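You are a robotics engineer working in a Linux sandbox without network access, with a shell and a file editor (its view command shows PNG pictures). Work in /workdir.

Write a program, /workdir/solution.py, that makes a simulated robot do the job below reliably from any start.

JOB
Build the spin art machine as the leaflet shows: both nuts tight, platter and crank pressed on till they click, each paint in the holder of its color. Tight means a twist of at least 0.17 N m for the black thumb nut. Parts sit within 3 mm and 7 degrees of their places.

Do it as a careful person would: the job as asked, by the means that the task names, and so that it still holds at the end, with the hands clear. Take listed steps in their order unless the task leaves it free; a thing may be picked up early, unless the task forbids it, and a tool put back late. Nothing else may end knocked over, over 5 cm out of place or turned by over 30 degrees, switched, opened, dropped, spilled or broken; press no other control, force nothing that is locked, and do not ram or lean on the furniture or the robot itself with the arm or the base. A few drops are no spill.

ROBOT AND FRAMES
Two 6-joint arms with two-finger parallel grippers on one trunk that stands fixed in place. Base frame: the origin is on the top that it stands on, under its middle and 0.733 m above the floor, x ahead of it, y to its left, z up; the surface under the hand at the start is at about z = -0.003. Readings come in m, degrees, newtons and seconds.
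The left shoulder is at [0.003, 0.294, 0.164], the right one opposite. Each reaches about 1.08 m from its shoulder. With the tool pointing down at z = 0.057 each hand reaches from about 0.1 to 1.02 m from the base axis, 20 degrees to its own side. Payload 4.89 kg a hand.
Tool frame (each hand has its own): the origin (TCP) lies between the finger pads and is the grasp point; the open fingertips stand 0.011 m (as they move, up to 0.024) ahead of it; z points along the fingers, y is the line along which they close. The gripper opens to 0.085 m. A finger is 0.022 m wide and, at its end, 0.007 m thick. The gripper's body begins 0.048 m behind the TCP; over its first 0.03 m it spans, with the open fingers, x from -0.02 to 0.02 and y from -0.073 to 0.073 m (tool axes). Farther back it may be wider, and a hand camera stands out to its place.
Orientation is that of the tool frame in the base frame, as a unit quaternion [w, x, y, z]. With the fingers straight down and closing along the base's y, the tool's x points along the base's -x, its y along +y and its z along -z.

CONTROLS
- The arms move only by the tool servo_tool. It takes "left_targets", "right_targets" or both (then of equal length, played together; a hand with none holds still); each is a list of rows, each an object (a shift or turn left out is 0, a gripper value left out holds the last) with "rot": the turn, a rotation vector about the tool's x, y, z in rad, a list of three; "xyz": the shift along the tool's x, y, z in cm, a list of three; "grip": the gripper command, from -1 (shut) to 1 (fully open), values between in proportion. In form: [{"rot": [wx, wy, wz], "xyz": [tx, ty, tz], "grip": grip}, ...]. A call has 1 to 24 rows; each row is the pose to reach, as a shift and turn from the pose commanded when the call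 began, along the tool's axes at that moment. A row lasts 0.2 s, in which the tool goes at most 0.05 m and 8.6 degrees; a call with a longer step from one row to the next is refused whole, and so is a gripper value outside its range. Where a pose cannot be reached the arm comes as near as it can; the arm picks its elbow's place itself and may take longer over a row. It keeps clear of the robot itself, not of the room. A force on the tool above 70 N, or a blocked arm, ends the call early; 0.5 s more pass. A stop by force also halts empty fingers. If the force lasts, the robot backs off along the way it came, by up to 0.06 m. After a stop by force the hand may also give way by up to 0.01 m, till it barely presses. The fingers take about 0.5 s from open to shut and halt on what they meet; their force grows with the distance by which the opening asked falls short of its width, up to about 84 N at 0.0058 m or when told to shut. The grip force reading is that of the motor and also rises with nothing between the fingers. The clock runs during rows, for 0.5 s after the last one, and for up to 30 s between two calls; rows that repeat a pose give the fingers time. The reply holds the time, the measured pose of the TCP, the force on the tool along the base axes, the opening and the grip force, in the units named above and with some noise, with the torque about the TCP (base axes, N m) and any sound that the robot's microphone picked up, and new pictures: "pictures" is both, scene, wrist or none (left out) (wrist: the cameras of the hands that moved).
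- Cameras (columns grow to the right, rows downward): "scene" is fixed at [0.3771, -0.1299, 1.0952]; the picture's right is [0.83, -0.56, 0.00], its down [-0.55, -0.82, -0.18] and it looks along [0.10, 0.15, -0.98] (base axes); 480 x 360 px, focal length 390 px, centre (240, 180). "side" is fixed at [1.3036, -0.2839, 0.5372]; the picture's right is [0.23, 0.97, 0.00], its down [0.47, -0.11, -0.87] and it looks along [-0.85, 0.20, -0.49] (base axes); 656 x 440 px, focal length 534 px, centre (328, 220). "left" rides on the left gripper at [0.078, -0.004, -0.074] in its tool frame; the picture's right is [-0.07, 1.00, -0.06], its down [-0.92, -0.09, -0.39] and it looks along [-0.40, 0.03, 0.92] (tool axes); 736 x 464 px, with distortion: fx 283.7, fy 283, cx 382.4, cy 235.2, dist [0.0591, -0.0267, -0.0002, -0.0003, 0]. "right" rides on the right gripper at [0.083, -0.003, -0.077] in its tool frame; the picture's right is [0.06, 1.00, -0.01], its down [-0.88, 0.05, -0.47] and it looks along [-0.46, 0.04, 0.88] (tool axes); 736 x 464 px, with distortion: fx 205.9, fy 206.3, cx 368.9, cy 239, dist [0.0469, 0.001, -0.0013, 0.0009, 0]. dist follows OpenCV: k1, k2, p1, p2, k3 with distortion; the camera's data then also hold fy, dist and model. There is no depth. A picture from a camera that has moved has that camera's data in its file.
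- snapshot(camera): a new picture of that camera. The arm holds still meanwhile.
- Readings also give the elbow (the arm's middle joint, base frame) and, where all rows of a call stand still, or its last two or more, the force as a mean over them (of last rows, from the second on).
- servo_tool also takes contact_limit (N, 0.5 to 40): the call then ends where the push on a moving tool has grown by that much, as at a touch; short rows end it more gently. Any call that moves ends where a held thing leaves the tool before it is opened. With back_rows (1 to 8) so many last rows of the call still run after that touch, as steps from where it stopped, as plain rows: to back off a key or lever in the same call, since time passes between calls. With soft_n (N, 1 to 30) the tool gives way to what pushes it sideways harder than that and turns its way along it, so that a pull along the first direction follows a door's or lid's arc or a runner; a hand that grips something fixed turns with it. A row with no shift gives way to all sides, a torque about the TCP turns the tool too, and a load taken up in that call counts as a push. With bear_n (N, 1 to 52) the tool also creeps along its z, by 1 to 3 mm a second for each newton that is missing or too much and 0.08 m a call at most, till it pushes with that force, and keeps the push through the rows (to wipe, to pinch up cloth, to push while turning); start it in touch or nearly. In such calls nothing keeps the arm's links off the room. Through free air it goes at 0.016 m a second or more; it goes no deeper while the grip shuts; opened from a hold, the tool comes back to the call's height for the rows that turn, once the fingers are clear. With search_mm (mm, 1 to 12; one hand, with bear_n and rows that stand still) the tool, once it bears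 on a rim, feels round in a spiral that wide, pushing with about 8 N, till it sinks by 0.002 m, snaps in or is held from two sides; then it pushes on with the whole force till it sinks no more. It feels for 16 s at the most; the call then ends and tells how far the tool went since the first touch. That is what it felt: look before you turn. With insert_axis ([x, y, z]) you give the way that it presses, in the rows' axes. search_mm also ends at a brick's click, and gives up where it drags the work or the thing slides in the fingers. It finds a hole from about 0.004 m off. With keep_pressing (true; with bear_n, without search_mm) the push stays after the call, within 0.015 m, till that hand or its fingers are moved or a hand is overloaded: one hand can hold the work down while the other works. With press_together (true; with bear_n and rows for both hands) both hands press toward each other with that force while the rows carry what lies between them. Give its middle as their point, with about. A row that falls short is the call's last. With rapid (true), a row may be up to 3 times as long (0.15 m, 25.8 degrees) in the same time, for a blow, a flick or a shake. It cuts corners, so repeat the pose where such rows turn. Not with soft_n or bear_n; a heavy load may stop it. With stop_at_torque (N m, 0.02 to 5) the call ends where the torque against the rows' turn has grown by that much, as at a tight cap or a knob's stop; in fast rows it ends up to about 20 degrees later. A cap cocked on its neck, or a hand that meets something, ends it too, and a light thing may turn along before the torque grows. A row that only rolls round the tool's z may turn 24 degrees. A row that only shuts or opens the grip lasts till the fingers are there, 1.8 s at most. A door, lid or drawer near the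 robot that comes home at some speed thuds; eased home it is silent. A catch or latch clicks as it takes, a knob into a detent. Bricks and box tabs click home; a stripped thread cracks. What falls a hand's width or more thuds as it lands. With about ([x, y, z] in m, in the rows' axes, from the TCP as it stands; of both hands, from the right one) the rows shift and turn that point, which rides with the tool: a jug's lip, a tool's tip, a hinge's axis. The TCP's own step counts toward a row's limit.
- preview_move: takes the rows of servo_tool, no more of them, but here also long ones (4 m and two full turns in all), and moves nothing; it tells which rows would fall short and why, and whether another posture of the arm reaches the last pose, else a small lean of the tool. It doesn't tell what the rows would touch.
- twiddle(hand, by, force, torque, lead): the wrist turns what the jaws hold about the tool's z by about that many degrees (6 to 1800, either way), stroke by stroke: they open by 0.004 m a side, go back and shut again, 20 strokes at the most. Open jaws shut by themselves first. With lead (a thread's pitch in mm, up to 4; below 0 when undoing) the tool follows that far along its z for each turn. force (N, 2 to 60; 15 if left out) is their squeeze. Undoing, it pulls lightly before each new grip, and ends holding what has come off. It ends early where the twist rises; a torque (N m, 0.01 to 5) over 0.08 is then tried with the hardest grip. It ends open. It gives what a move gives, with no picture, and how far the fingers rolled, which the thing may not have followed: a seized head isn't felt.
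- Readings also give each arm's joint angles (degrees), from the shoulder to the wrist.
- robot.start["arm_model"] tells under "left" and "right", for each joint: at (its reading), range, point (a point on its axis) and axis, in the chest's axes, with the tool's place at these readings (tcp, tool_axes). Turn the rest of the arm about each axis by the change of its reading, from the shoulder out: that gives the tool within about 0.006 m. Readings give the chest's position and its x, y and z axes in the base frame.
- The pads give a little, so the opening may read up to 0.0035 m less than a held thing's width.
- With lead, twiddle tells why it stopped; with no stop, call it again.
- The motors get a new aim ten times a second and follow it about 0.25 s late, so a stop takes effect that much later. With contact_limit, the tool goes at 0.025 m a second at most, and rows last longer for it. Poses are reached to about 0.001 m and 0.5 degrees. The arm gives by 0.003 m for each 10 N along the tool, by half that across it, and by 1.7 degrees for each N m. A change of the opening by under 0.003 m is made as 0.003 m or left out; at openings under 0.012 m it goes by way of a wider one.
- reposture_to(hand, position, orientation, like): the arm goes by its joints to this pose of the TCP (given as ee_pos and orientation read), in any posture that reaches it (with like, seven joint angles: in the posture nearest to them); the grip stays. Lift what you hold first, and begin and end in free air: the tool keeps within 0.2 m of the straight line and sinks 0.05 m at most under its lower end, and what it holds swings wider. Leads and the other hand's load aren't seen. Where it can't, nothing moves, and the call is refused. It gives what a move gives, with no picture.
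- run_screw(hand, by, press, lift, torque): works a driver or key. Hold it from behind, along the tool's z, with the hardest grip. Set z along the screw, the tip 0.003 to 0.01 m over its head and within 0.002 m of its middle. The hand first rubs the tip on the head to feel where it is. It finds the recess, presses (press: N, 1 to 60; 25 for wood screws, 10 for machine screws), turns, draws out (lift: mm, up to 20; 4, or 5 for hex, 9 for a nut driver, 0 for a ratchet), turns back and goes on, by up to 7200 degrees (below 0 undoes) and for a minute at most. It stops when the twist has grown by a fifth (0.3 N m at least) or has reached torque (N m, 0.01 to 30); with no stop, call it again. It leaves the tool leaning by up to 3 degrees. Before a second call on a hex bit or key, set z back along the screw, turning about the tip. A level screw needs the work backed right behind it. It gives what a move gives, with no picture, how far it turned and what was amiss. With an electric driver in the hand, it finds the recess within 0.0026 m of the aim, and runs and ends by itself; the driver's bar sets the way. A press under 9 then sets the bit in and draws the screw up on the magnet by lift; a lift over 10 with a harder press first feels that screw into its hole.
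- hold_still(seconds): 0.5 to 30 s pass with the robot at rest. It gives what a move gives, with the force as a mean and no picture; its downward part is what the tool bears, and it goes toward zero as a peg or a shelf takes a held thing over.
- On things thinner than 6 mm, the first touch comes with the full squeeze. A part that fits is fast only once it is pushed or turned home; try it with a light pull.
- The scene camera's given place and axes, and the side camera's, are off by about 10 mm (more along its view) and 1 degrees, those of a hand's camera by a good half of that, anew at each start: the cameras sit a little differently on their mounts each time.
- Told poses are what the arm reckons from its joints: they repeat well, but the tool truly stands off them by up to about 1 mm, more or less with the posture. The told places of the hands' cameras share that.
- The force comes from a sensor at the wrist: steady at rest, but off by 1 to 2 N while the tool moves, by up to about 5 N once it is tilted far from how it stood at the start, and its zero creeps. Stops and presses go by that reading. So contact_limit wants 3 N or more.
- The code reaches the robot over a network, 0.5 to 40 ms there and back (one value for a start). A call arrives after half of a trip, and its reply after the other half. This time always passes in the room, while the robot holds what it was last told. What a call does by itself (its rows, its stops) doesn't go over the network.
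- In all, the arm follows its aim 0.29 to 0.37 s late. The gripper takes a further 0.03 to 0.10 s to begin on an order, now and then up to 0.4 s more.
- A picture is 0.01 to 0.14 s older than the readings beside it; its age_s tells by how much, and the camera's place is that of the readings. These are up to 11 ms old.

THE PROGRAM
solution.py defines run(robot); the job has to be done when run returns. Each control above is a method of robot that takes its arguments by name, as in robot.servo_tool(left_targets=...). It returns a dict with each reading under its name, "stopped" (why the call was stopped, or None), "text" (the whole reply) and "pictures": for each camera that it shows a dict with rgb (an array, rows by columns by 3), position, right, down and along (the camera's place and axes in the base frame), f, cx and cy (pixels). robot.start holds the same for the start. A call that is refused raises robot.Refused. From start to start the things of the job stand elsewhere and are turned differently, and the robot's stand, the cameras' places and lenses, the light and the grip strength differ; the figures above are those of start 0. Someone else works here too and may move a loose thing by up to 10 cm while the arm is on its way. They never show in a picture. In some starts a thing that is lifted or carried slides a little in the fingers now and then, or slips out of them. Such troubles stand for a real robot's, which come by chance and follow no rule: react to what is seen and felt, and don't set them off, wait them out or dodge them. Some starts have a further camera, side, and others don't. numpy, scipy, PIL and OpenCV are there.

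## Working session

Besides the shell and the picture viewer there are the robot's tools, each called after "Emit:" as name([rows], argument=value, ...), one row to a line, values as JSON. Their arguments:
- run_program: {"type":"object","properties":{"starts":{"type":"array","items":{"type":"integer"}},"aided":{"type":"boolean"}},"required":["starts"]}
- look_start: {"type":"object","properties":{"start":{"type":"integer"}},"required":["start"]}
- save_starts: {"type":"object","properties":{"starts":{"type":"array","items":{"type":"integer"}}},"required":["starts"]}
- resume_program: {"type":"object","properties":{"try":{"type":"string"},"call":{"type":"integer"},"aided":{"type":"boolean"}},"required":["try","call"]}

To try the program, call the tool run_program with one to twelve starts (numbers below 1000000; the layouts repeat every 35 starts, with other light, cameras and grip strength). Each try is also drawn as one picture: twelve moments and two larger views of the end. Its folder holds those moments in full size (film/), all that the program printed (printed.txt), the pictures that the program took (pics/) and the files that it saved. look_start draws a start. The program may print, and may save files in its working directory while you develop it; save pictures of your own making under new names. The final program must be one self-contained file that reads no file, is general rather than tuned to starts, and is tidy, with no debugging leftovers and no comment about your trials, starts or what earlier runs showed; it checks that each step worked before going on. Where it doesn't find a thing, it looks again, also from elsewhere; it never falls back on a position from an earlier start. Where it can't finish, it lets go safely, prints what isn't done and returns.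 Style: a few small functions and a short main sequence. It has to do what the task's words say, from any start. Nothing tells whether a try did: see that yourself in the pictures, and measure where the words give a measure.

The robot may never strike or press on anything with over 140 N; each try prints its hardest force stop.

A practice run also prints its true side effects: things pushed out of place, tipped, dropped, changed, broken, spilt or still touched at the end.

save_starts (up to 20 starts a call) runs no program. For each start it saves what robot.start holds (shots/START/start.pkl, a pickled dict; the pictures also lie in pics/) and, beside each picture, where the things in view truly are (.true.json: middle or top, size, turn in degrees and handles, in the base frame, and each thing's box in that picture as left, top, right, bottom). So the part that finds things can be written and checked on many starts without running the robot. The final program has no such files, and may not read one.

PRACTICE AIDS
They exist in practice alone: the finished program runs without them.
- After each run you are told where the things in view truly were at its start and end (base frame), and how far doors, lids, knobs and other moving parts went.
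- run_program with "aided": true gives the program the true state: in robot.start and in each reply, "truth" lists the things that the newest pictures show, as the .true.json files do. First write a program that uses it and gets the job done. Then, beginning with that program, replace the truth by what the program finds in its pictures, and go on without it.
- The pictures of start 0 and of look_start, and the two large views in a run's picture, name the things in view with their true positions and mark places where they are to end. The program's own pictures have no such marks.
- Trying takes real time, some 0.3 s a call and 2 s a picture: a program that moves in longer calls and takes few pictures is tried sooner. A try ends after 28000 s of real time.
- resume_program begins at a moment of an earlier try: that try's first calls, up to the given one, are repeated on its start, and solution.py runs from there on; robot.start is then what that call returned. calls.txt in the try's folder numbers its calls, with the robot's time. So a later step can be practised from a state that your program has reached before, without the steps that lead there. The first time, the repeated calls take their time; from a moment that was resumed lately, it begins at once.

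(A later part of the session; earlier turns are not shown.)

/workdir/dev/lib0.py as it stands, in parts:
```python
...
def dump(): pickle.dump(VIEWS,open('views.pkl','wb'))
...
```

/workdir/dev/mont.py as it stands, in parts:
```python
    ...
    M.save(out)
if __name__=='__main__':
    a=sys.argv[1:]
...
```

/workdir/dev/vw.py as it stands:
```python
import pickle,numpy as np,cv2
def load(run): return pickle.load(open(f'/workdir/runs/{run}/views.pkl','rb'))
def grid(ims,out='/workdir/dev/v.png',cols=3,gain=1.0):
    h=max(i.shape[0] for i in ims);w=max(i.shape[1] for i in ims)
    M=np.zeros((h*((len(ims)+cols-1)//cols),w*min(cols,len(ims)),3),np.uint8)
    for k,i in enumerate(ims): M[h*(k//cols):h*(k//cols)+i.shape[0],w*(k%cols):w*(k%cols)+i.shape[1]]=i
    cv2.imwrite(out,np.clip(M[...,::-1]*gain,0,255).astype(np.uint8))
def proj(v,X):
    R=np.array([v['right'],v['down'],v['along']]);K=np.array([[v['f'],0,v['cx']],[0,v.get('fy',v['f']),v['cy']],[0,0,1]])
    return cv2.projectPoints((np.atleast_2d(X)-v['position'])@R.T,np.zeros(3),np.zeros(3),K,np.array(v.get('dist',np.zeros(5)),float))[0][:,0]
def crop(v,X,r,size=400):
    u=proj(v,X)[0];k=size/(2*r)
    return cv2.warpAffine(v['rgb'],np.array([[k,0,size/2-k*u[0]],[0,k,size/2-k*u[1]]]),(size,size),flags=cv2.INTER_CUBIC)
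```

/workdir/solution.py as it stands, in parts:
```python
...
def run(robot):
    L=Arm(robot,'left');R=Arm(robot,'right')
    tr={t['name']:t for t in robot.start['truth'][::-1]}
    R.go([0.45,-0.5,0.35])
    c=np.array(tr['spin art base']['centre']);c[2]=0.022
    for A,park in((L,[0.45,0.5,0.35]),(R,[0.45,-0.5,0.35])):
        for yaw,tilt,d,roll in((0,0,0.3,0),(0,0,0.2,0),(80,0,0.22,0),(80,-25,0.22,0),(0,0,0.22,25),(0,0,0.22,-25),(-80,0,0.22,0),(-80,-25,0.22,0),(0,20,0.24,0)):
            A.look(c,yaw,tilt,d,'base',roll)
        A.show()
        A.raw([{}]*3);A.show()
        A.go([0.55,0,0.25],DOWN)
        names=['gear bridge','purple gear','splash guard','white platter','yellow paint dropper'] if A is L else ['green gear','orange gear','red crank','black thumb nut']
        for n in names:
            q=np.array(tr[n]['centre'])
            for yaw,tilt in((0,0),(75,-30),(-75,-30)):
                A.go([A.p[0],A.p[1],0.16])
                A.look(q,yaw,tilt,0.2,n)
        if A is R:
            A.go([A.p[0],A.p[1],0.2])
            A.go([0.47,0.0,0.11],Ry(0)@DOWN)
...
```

View /workdir/dev/v.png

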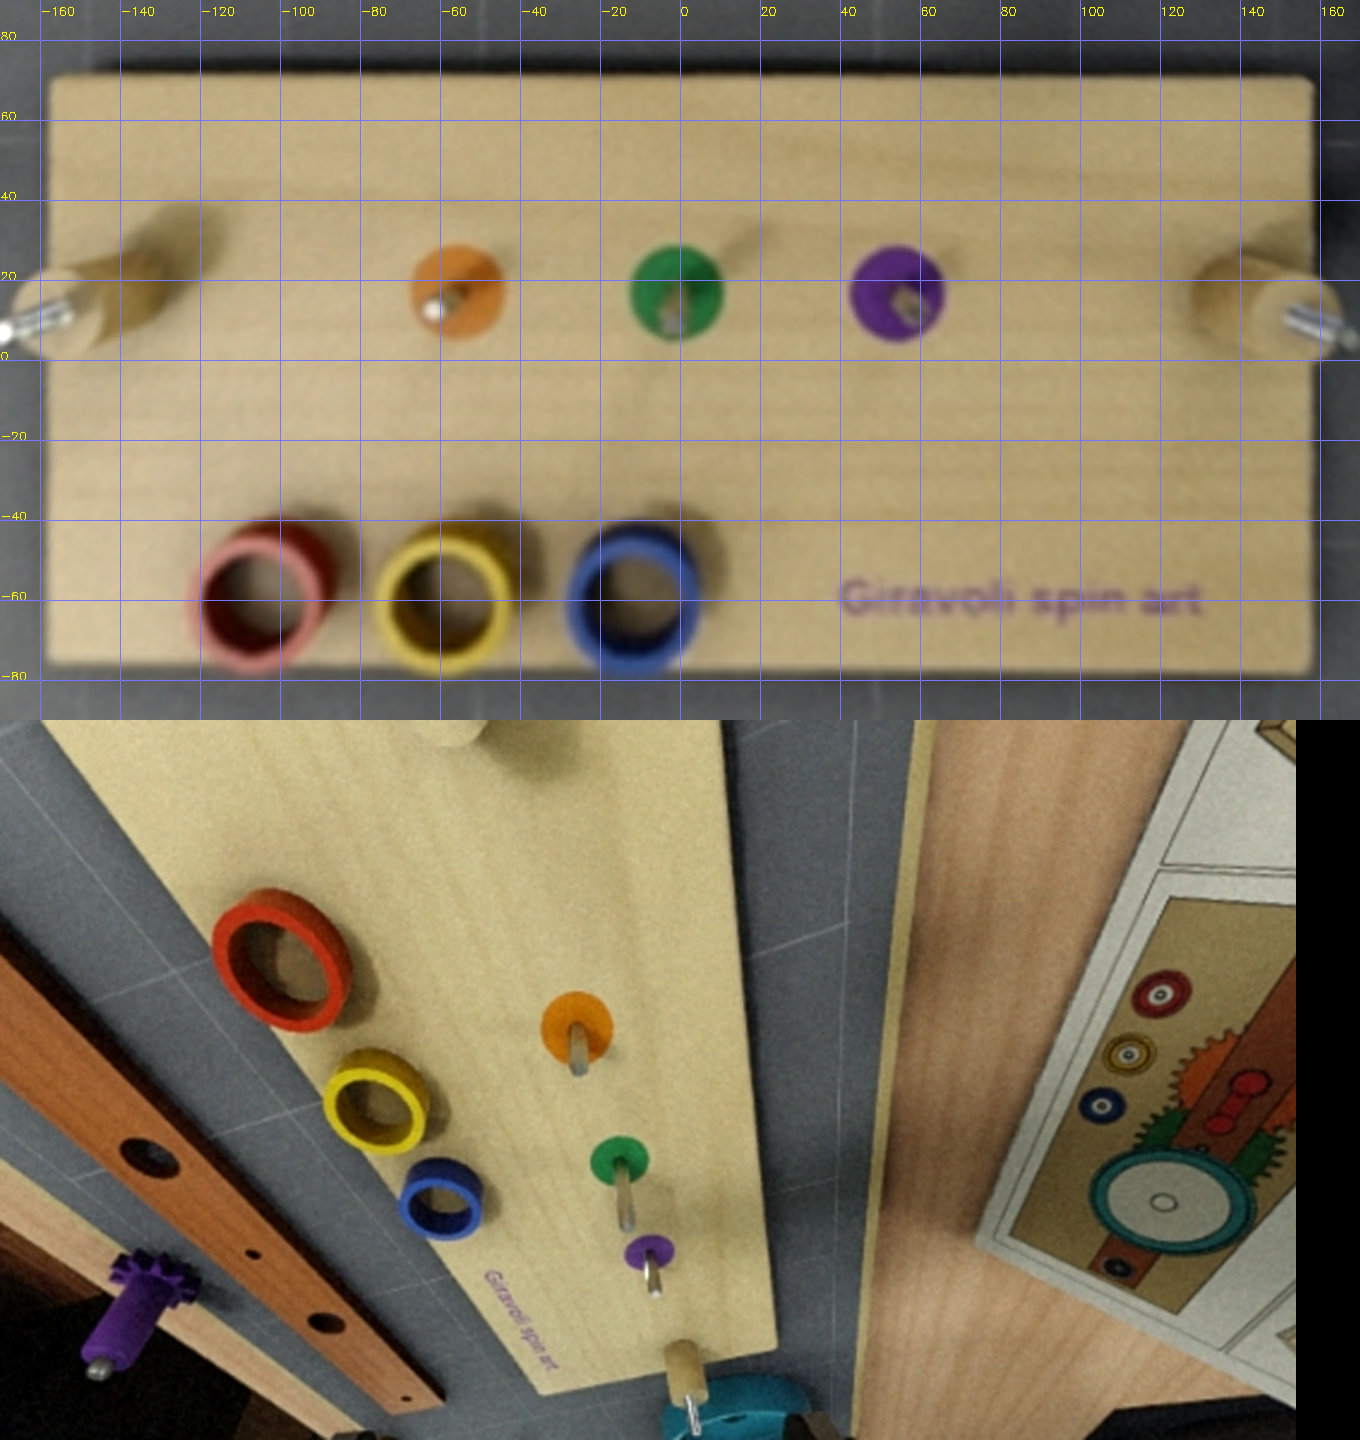

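```bash
mkdir -p /workdir/dev/src && cd /workdir/dev && cat > src/a_geom.py <<'EOF'
"""Builds the spin art machine: gears, bridge, nuts, splash guard, platter, crank and paints.

Every part is a small solid model. The hand cameras are calibrated on the machine's base, parts are found by colour
and fitted to their edges in several pictures, and each step is checked by sight and touch before the next one.
Lengths are in m and angles in degrees unless a name or comment says otherwise. Poses are 4 x 4 matrices.
"""
import itertools
from dataclasses import dataclass, field, replace

import cv2
import numpy as np
from scipy.optimize import least_squares
from scipy.spatial.transform import Rotation

MM = 0.001
X, Y, Z = np.eye(3)
norm = np.linalg.norm


class Trouble(Exception):
    """A step did not work."""


# ---------------------------------------------------------------- poses

def pose(position=(0, 0, 0), rotation=np.eye(3)):
    result = np.eye(4)
    result[:3, :3], result[:3, 3] = rotation, position
    return result


def shift(x=0.0, y=0.0, z=0.0):
    return pose((x, y, z))


def nudge(six):
    """The pose for a shift and a rotation vector."""
    return pose(six[:3], cv2.Rodrigues(np.array(six[3:6], float))[0])


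def turn(axis, degrees):
    return nudge(np.r_[0, 0, 0, np.radians(degrees) * np.asarray(axis)])


def inverse(frame):
    return pose(-frame[:3, :3].T @ frame[:3, 3], frame[:3, :3].T)


def apply(frame, points):
    return np.asarray(points) @ frame[:3, :3].T + frame[:3, 3]


def rotvec(frame):
    return Rotation.from_matrix(frame[:3, :3]).as_rotvec()


def unit(vectors):
    return vectors / np.maximum(norm(vectors, axis=-1, keepdims=True), 1e-12)


def heading(vector):
    return np.degrees(np.arctan2(vector[1], vector[0]))


def wrap(angle, period=360.0):
    return (angle + period / 2) % period - period / 2


def tilt(frame):
    return np.degrees(np.arccos(np.clip(frame[2, 2], -1, 1)))


def swing(start, end):
    """The shortest turn that takes one direction to another."""
    axis = np.cross(start, end)
    return turn(unit(axis), np.degrees(np.arctan2(norm(axis), np.dot(start, end))))


def turned_about(frame, rotation, point):
    return pose(point) @ rotation @ pose(-np.asarray(point)) @ frame


def circle(angles):
    return np.stack([np.cos(angles), np.sin(angles)], -1)


def at_height(points, z):
    return np.c_[points, np.broadcast_to(z, len(points))]


# ---------------------------------------------------------------- solid models

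TOOTH_DEPTH, TOOTH_FOOT, TOOTH_TIP = 6.5, 2.2, 0.9


@dataclass(frozen=True)
class Prism:
    """An upright piece of a model, in mm: a rounded box, cylinder, tube or toothed wheel, or a flat ring mark."""
    r: float
    z0: float
    z1: float
    x: float = 0.0
    y: float = 0.0
    hx: float = 0.0
    hy: float = 0.0
    bore: float = 0.0
    teeth: int = 0
    coloured: bool = True

    def outline(self):
        """Points round the cross-section, and the outline's direction at each."""
        if self.teeth:
            points, along = self.tooth_outline()
        elif self.hx:
            sides = circle(np.arange(4) * np.pi / 2)
            along = np.repeat(sides[:, ::-1], 16, 0)
            points = np.repeat(sides, 16, 0) * (self.hx + self.r, self.hy + self.r)
            points += along * np.tile(np.linspace(-0.95, 0.95, 16), 4)[:, None] * (self.hx, self.hy)
        else:
            out = circle(np.linspace(0, 2 * np.pi, 12 if self.r < 5 else 32 if self.r < 25 else 72, endpoint=False))
            points, along = out * self.r, out[:, ::-1] * (-1, 1)
        if self.bore:
            out = circle(np.linspace(0, 2 * np.pi, 16 if self.bore < 5 else 32, endpoint=False))
            points, along = np.r_[points, out * self.bore], np.r_[along, out[:, ::-1] * (-1, 1)]
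        return points + (self.x, self.y), along

    def tooth_outline(self):
        foot, tip = complex(self.r - TOOTH_DEPTH, TOOTH_FOOT), complex(self.r, TOOTH_TIP)
        flank = foot + (tip - foot) * np.array([0.4, 0.7])
        spin = np.exp(2j * np.pi * np.arange(self.teeth) / self.teeth)[:, None]
        points = (spin * np.r_[flank, flank.conj(), self.r]).ravel()
        along = (spin * np.r_[[tip - foot] * 2, [(tip - foot).conjugate()] * 2, 1j]).ravel()
        return np.c_[points.real, points.imag], unit(np.c_[along.real, along.imag])

    def edges(self, eye):
        """Points on the rims and on the contour seen from the eye, with their directions."""
        flat, along = self.outline()
        levels = [self.z1] if self.z0 == self.z1 else [self.z0, self.z1]
        if self.teeth:
            levels = [self.z1 if eye[2] > self.z0 else self.z0]
        points, directions = [at_height(flat, z) for z in levels], [at_height(along, 0)] * len(levels)
        offset = eye[:2] - (self.x, self.y)
        if not (self.hx or self.teeth) and self.z1 - self.z0 > 5.5 and norm(offset) > self.r:
            spread = np.arccos(self.r / norm(offset))
            sides = circle(np.arctan2(offset[1], offset[0]) + np.array([-spread, spread])) * self.r + (self.x, self.y)
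            for share in np.linspace(0.15, 0.85, 8 if self.z1 - self.z0 > 12.5 else 3):
                points.append(at_height(sides, self.z0 + share * (self.z1 - self.z0)))
                directions.append([Z, Z])
        return np.concatenate(points), np.concatenate(directions)

    def distance(self, points):
        """Signed distance of points from the surface."""
        dx, dy = abs(points[..., 0] - self.x) - self.hx, abs(points[..., 1] - self.y) - self.hy
        radial = np.hypot(np.maximum(dx, 0), np.maximum(dy, 0)) + np.minimum(np.maximum(dx, dy), 0)
        across = np.maximum(radial - self.r, self.bore - radial) if self.bore else radial - self.r
        along = np.maximum(self.z0 - points[..., 2], points[..., 2] - self.z1)
        return np.hypot(np.maximum(across, 0), np.maximum(along, 0)) + np.minimum(np.maximum(across, along), 0)

    def hides(self, points, eye):
        """Which of the points this piece covers, seen from the eye."""
        half = np.array([self.hx + self.r, self.hy + self.r, (self.z1 - self.z0) / 2])
        middle = np.array([self.x, self.y, (self.z0 + self.z1) / 2])
        rays = eye - points + 1e-9
        a, b = (middle - half - points) / rays, (middle + half - points) / rays
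        enter, leave = np.minimum(a, b).max(1).clip(0, 1), np.maximum(a, b).min(1).clip(0, 1)
        hit = leave > enter
        if hit.any():
            steps = np.linspace(enter[hit], leave[hit], 30 if self.bore else 12)[..., None]
            hit[hit] = self.distance(points[hit] + steps * rays[hit]).min(0) < -0.15
        return hit


@dataclass(eq=False)
class Body:
    """A model at a pose. Its scale takes the model's mm to m."""
    name: str
    shape: tuple
    frame: np.ndarray = field(default_factory=pose)
    scale: float = MM

    @property
    def position(self):
        return self.frame[:3, 3]

    @property
    def middle(self):
        points = self.rims()
        return (points.min(0) + points.max(0)) / 2

    def point(self, x=0.0, y=0.0, z=0.0):
        return self.to_world(np.array([x, y, z]))

    def to_world(self, points):
        return apply(self.frame, points * self.scale)

    def to_model(self, points):
        return apply(inverse(self.frame), points) / self.scale

    def at(self, frame):
        return replace(self, frame=frame)

    def rims(self, coloured_only=False):
        pieces = [p for p in self.shape if p.coloured or not coloured_only]
        return self.to_world(np.concatenate([at_height(p.outline()[0], z) for p in pieces for z in (p.z0, p.z1)]))

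    def distance(self, points):
        local = self.to_model(points)
        return np.min([p.distance(local) for p in self.shape], 0) * self.scale

    def hides(self, points, eye):
        local, eye = self.to_model(points), self.to_model(eye)
        return np.any([p.hides(local, eye) for p in self.shape if p.z1 > p.z0], 0)

    def edges(self, eye):
        """Edge points and directions in the model's own frame."""
        points, directions = zip(*[p.edges(self.to_model(eye)) for p in self.shape])
        return np.concatenate(points), np.concatenate(directions)


EOF
cat > geofit.py <<'EOF'
exec(open('/workdir/dev/src/a_geom.py').read())
from vw import load,grid
P=Prism
SH={'spin art base':[P(2,-11.5,0,y=-19,hx=150.5,hy=69.5),P(11.5,0,0,x=-53.2),P(11.5,0,0),P(11.5,0,0,x=53.2),
 P(15.3,0,15,x=-97,y=-70,bore=12),P(15.3,0,15,x=-54,y=-70,bore=12),P(15.3,0,15,x=-10.5,y=-70,bore=12),
 P(9.5,0,31,x=-133),P(9.5,0,31,x=133),P(2.8,31,55,x=-133),P(2.8,31,55,x=133),P(2.8,0,28,x=-53.2),P(2.8,0,38),P(2.8,0,28,x=53.2)],
'gear bridge':[P(0.5,0,9.6,hx=146.5,hy=18),P(8,9.6,9.6,x=-53.2),P(8,9.6,9.6,x=53.2),P(3.3,9.6,9.6),P(3.5,9.6,9.6,x=-133),P(3.5,9.6,9.6,x=133)],
'purple gear':[P(17.2,0,9.5,teeth=10),P(7.6,9.5,50),P(3.5,50,58)],
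'green gear':[P(40.5,0,9.5,teeth=26),P(17.2,9.5,21,teeth=10),P(7.6,21,30,bore=3.2)],
'orange gear':[P(40.5,11,21,teeth=26),P(7.6,21,50),P(3.5,50,58)],
'splash guard':[P(50.5,0,29,bore=47),P(47,0,3,bore=8.5)],
'white platter':[P(37.5,0,4),P(7,4,25)],
'yellow paint dropper':[P(11.5,0,38),P(7,42,49),P(2,49,58)],
'black thumb nut':[P(12.2,0,15.3,bore=3)],
'red crank':[P(8.5,0,15),P(6.7,0,33,x=33),P(0.3,0,6.5,x=16.5,hx=16.5,hy=5.5)]}
class View:
    def __init__(s,d,mount):
        s.d=d;s.mount=mount
        R=np.array([d['right'],d['down'],d['along']]).T
        s.told=pose(d['position'],Rotation.from_matrix(R).as_matrix())
        s.img=cv2.GaussianBlur(d['rgb'].astype('f4'),(0,0),0.6)
    def cam(s,m=None): return s.told@nudge(s.mount if m is None else m)
    def project(s,Xw,m=None):
        c=apply(inverse(s.cam(m)),Xw);z=np.maximum(c[...,2],0.01);x=c[...,0]/z;y=c[...,1]/z
        k1,k2,p1,p2,k3=s.d['dist'];r=np.minimum(x*x+y*y,4);k=1+r*(k1+r*(k2+r*k3))
        return np.stack([(x*k+2*p1*x*y+p2*(r+2*x*x))*s.d['f']+s.d['cx'],(y*k+p1*(r+2*y*y)+2*p2*x*y)*s.d['fy']+s.d['cy']],-1)
def measure(v,b,L,others):
    eye=v.cam()[:3,3];pts,dr=b.edges(eye);W=b.to_world(pts)
    u=v.project(W);t=unit(v.project(b.to_world(pts+dr*0.3))-u);n=t[:,::-1]*(1,-1)
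    ok=(u[:,0]>10)&(u[:,0]<726)&(u[:,1]>10)&(u[:,1]<285)
    for o in others: ok&=~o.hides(W,eye)
    s=np.arange(-L-1,L+1.01,0.5)
    prof=cv2.remap(v.img,(u[:,None]+n[:,None]*s[:,None]).astype('f4'),None,cv2.INTER_CUBIC)
    g=norm(prof[:,2:]-prof[:,:-2],axis=-1);s=s[2:-2]
    pk=(g[:,1:-1]>=g[:,2:])&(g[:,1:-1]>g[:,:-2])
    sc=g[:,1:-1]*pk*np.exp(-0.5*(s/(0.6*L))**2);i=sc.argmax(1);k=np.arange(len(i))
    a,c,d=g[k,i],g[k,i+1],g[k,i+2]
    off=s[i]+0.25*(a-d)/np.minimum(a-2*c+d,-1e-6)
    ok&=(sc.max(1)>0)&(c>4)
    return np.nonzero(ok)[0],(u+n*off[:,None])[ok],n[ok],np.minimum(c[ok]/15,1)
def draw(v,bodies,k=2):
    im=cv2.resize(np.clip(v.d['rgb']*1.4,0,255).astype('u1'),None,fx=k,fy=k,interpolation=cv2.INTER_CUBIC)
    eye=v.cam()[:3,3]
    for b in bodies:
        W=b.to_world(b.edges(eye)[0]);W=W[~b.hides(W,eye)]
        for u in v.project(W): cv2.circle(im,(int((u[0]+.5)*k),int((u[1]+.5)*k)),1,(255,0,255),-1)
    return im
if __name__=='__main__':
    import pickle
    D=load('006_start4');M={'left':np.zeros(6),'right':np.zeros(6)}
    V=[View(d,M[d['side']]) for d in D[:45]]
    base=Body('spin art base',SH['spin art base'],pose((0.509,0.003,0.0215))@turn(Z,97)@shift(y=0.019))
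    BV=[v for v in V if v.d['tag']=='base']
    keys=[(i,k) for i,p in enumerate(base.shape) for k in (['y','hx','hy','z0'] if i==0 else ['r']+(['x','y'] if i!=2 else [])+(['z1'] if i>3 else [])+(['bore'] if p.bore else [])) if (i,k)!=(1,'y')]
    def mk(x,b,keys):
        sh=list(b.shape)
        for (i,k),d in zip(keys,x[6:]): sh[i]=replace(sh[i],**{k:getattr(sh[i],k)+d})
        return Body(b.name,sh,b.frame@nudge(x[:6]*1e-3))
    for L,geo in((14,0),(12,0),(8,0),(6,0),(4,0),(3,1),(3,1),(2,1),(2,1)):
        ms=[measure(v,base,L,[base]) for v in BV];ks=keys if geo else []
        def res(x):
            b=mk(x[12:],base,ks);o=[x[18:]*0.1]
            for v,(i,u,n,w) in zip(BV,ms):
                m=v.mount+1e-3*(x[:6] if v.d['side']=='left' else x[6:12])
                o.append(((v.project(b.to_world(b.edges(v.cam()[:3,3])[0][i]),m)-u)*n).sum(1)*w)
            return np.concatenate(o)
        r=least_squares(res,np.zeros(18+len(ks)),loss='soft_l1',f_scale=L/8,diff_step=None,max_nfev=8)
        M['left']+=r.x[:6]*1e-3;M['right']+=r.x[6:12]*1e-3;base=mk(r.x[12:],base,ks)
        print(L,np.median(abs(r.fun)).round(3),(M['left']*1e3).round(2),(M['right']*1e3).round(2),base.position.round(4),tilt(base.frame).round(2))
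    for p in base.shape: print({k:round(float(v),2) for k,v in vars(p).items() if v})
    pickle.dump((M,base.frame),open('cal4.pkl','wb'))
    grid([draw(BV[i],[base])[:600,250:1200] for i in(1,3,13,16)],cols=2)
EOF
time python3 geofit.py
```

```text
14 2.584 [ 1.4  -0.33  4.46 11.95 -0.94  1.62] [ -0.23   0.41  -6.58 -19.38  16.38   1.38] [0.4893 0.0014 0.024 ] 1.03Traceback (most recent call last):
  File "/workdir/dev/geofit.py", line 67, in <module>
    r=least_squares(res,np.zeros(18+len(ks)),loss='soft_l1',f_scale=L/8,diff_step=None,max_nfev=8)
    return func(*args, **kwargs)
    result = trf(vector_fun.fun, vector_fun.jac, x0, f0, J0, lb, ub, ftol, xtol,
                 gtol, max_nfev, x_scale, loss_function, tr_solver,
                 tr_options.copy(), verbose, callback=callback_wrapped)
    return trf_no_bounds(
        fun, jac, x0, f0, J0, ftol, xtol, gtol, max_nfev, x_scale,
        loss_function, tr_solver, tr_options, verbose, callback=callback)
    f_new = fun(x_new)
    self._update_fun()
    ~~~~~~~~~~~~~~~~^^
    self.f = self.fun_wrapped(xp_copy(self.x))
             ~~~~~~~~~~~~~~~~^^^^^^^^^^^^^^^^^
    return np.atleast_1d(self.fun(x))
                         ~~~~~~~~^^^
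    return self.f(x, *self.args, **self.kwargs)
           ~~~~~~^^^^^^^^^^^^^^^^^^^^^^^^^^^^^^
  File "/workdir/dev/geofit.py", line 65, in res
    o.append(((v.project(b.to_world(b.edges(v.cam()[:3,3])[0][i]),m)-u)*n).sum(1)*w)
                                    ~~~~~~~~~~~~~~~~~~~~~~~~~^^^
IndexError: index 1000 is out of bounds for axis 0 with size 1000

real	0m8.703s
user	0m9.775s
sys	0m0.316s
```

View /workdir/dev/v.png

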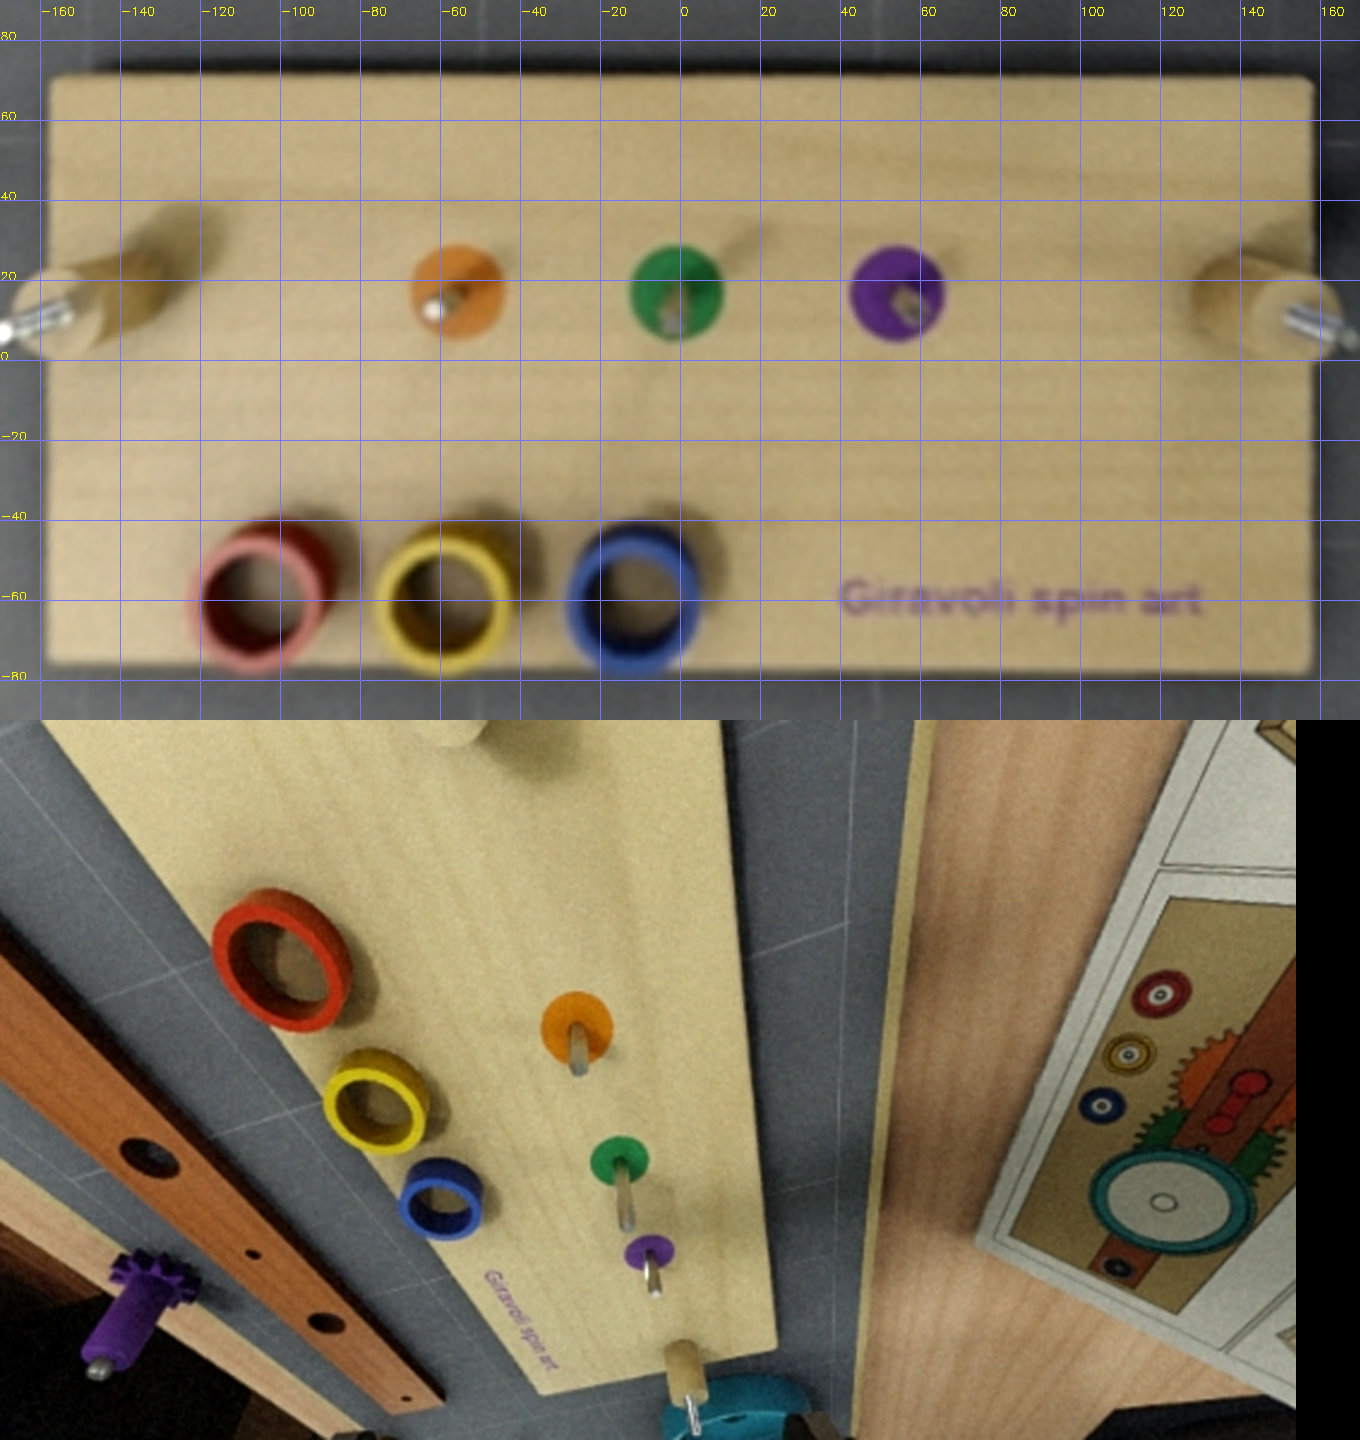

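```bash
cd /workdir/dev && python3 - <<'EOF'
s=open('geofit.py').read()
i=s.index("if __name__")
s=s[:i]+'''
def derivs(b,eye,keys):
    e=b.to_model(eye);out=[]
    for i,p in enumerate(b.shape):
        pts=p.edges(e)[0];J=np.zeros((len(pts),3,len(keys)))
        rad=pts[:,:2]-(p.x,p.y);rr=norm(rad,axis=1);isb=(abs(rr-p.bore)<1e-6)
        sh=(pts[:,2]-p.z0)/max(p.z1-p.z0,1e-9) if p.z1>p.z0 else np.ones(len(pts))
        for j,key in enumerate(keys):
            for (ii,k) in (key if isinstance(key,list) else [key]):
                if ii!=i: continue
                if k=='x':J[:,0,j]=1
                if k=='y':J[:,1,j]=1
                if k=='z1':J[:,2,j]+=sh
                if k=='z0':J[:,2,j]+=1-sh
                if k=='r':J[:,:2,j]=unit(rad)*(~isb)[:,None]
                if k=='bore':J[:,:2,j]=unit(rad)*isb[:,None]
                if k=='hx':J[:,0,j]=rad[:,0]/(p.hx+p.r)
                if k=='hy':J[:,1,j]=rad[:,1]/(p.hy+p.r)
        out.append(J)
    return np.concatenate(out)
def mk(x,b,keys):
    sh=list(b.shape)
    for key,d in zip(keys,x[6:]):
        for i,k in (key if isinstance(key,list) else [key]): sh[i]=replace(sh[i],**{k:getattr(sh[i],k)+d})
    return Body(b.name,sh,b.frame@nudge(x[:6]*1e-3),b.scale)
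def gfit(b,BV,sched,keys,M=None,prior=np.zeros(6),others=()):
    for L,geo in sched:
        ks=keys if geo else []
        ms=[measure(v,b,L,[b]+list(others)) for v in BV]
        E=[(b.edges(v.cam()[:3,3])[0][m[0]],derivs(b,v.cam()[:3,3],ks)[m[0]]) for v,m in zip(BV,ms)]
        def res(x):
            F=b.frame@nudge(x[12:18]*1e-3);o=[x[18:]*0.1,x[12:18]*prior,x[:12]*1e-3]
            for v,(i,u,n,w),(p,J) in zip(BV,ms,E):
                m=v.mount+1e-3*(x[:6] if v.d['side']=='left' else x[6:12])*(M is not None)
                o.append(((v.project(apply(F,(p+J@x[18:])*b.scale),m)-u)*n).sum(1)*w)
            return np.concatenate(o)
        r=least_squares(res,np.zeros(18+len(ks)),loss='cauchy',f_scale=L/5,x_scale=10,max_nfev=15)
        if M: M['left']+=r.x[:6]*1e-3;M['right']+=r.x[6:12]*1e-3
        b=mk(r.x[12:],b,ks)
        if M: print(L,np.median(abs(r.fun)).round(3),(M['left']*1e3).round(2),(M['right']*1e3).round(2),b.position.round(4),tilt(b.frame).round(2))
    print(b.name,np.median(abs(r.fun)).round(3),b.position.round(4),tilt(b.frame).round(2),heading(b.frame[:3,0]).round(1))
    for p in b.shape: print('   ',{k:round(float(v),2) for k,v in vars(p).items() if v and k!='coloured'})
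    return b
if __name__=='__main__':
    import pickle
    D=load('006_start4');M={'left':np.array([0,0,0.008,0,0,0]),'right':np.zeros(6)}
    V=[View(d,M[d['side']]) for d in D[:45]]
    base=Body('spin art base',SH['spin art base'],pose((0.509,0.003,0.0215))@turn(Z,97)@shift(y=0.019))
    BV=[v for v in V if v.d['tag']=='base']
    keys=[(i,k) for i,p in enumerate(base.shape) for k in (['y','hx','hy','z0'] if i==0 else ['r']+(['x','y'] if i!=2 else [])+(['z1'] if i>3 else [])+(['bore'] if p.bore else [])) if (i,k)!=(1,'y')]
    base=gfit(base,BV,((14,0),(14,0),(12,0),(8,0),(6,0),(4,0),(4,1),(3,1),(3,1),(2,1),(2,1)),keys,M)
    pickle.dump((M,base.frame),open('cal4.pkl','wb'))
    grid([draw(BV[i],[base])[:600,250:1200] for i in(1,3,13,16)],cols=2)
'''
open('geofit.py','w').write(s)
EOF
time python3 geofit.py
```

```text
14 2.56 [ 1.8  -1.43  7.36  9.97 -1.94  2.46] [ -0.46   2.12  -7.82 -16.21  19.14   7.89] [0.4894 0.0014 0.0234] 0.73
14 1.078 [ 3.29 -2.37  6.9   7.89 -8.44  4.65] [  3.12   7.51 -10.64  -4.56   8.74  11.61] [0.4893 0.0013 0.0243] 0.38
12 0.851 [ 3.43 -2.36  6.86  7.99 -9.62  6.46] [  4.05   8.47 -11.04  -2.39   5.35  12.38] [0.4893 0.0013 0.0245] 0.33
8 0.636 [ 3.34 -2.4   6.89  7.73 -9.09  6.09] [  4.2    8.66 -11.05  -1.87   5.12  11.73] [0.4893 0.0012 0.0246] 0.38
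6 0.546 [ 3.28 -2.45  6.9   7.57 -8.91  6.21] [  4.12   8.61 -11.02  -2.09   5.36  12.03] [0.4893 0.0012 0.0246] 0.39
4 0.45 [ 3.27 -2.49  6.91  7.32 -8.87  6.15] [  3.96   8.69 -10.86  -1.83   5.91  12.31] [0.4893 0.0012 0.0246] 0.39
4 0.321 [ 3.43 -3.1   7.85  5.46 -7.9  -0.46] [ 4.21  8.2  -9.85 -2.67  6.52  4.8 ] [0.4895 0.0009 0.025 ] 0.15
3 0.287 [ 3.36 -3.13  7.67  5.13 -7.13 -2.09] [ 4.21  8.35 -9.96 -2.08  6.89  3.3 ] [0.4895 0.0009 0.025 ] 0.17
3 0.285 [ 3.33 -3.17  7.67  4.95 -6.76 -3.05] [ 4.21  8.43 -9.91 -1.74  7.07  2.44] [0.4895 0.0008 0.025 ] 0.16
2 0.268 [ 3.3  -3.17  7.72  4.99 -6.37 -3.71] [ 4.18  8.5  -9.82 -1.33  7.36  1.96] [0.4895 0.0009 0.025 ] 0.17
2 0.267 [ 3.28 -3.16  7.78  5.07 -6.29 -3.87] [ 4.18  8.52 -9.75 -1.2   7.37  1.83] [0.4895 0.0009 0.025 ] 0.17
spin art base 0.267 [0.4895 0.0009 0.025 ] 0.17 96.9
    {'r': 2.0, 'z0': -11.5, 'y': -19.04, 'hx': 149.69, 'hy': 68.87}
    {'r': 11.42, 'x': -52.86}
    {'r': 11.38}
    {'r': 11.38, 'x': 52.84, 'y': 0.01}
    {'r': 15.45, 'z1': 13.41, 'x': -96.72, 'y': -69.64, 'bore': 11.84}
    {'r': 15.46, 'z1': 13.46, 'x': -53.22, 'y': -69.66, 'bore': 11.83}
    {'r': 15.4, 'z1': 13.25, 'x': -9.69, 'y': -69.7, 'bore': 11.77}
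    {'r': 9.62, 'z1': 31.01, 'x': -132.57, 'y': -0.12}
    {'r': 9.78, 'z1': 30.93, 'x': 132.64, 'y': -0.06}
    {'r': 2.07, 'z0': 31.0, 'z1': 51.39, 'x': -132.43, 'y': -0.46}
    {'r': 2.01, 'z0': 31.0, 'z1': 54.63, 'x': 131.74, 'y': 0.38}
    {'r': 2.8, 'z1': 23.7, 'x': -52.97, 'y': -0.05}
    {'r': 2.86, 'z1': 37.02, 'x': -0.04, 'y': -0.02}
    {'r': 2.92, 'z1': 23.65, 'x': 52.89, 'y': -0.0}
real	0m14.353s
user	0m21.860s
sys	0m0.476s
```

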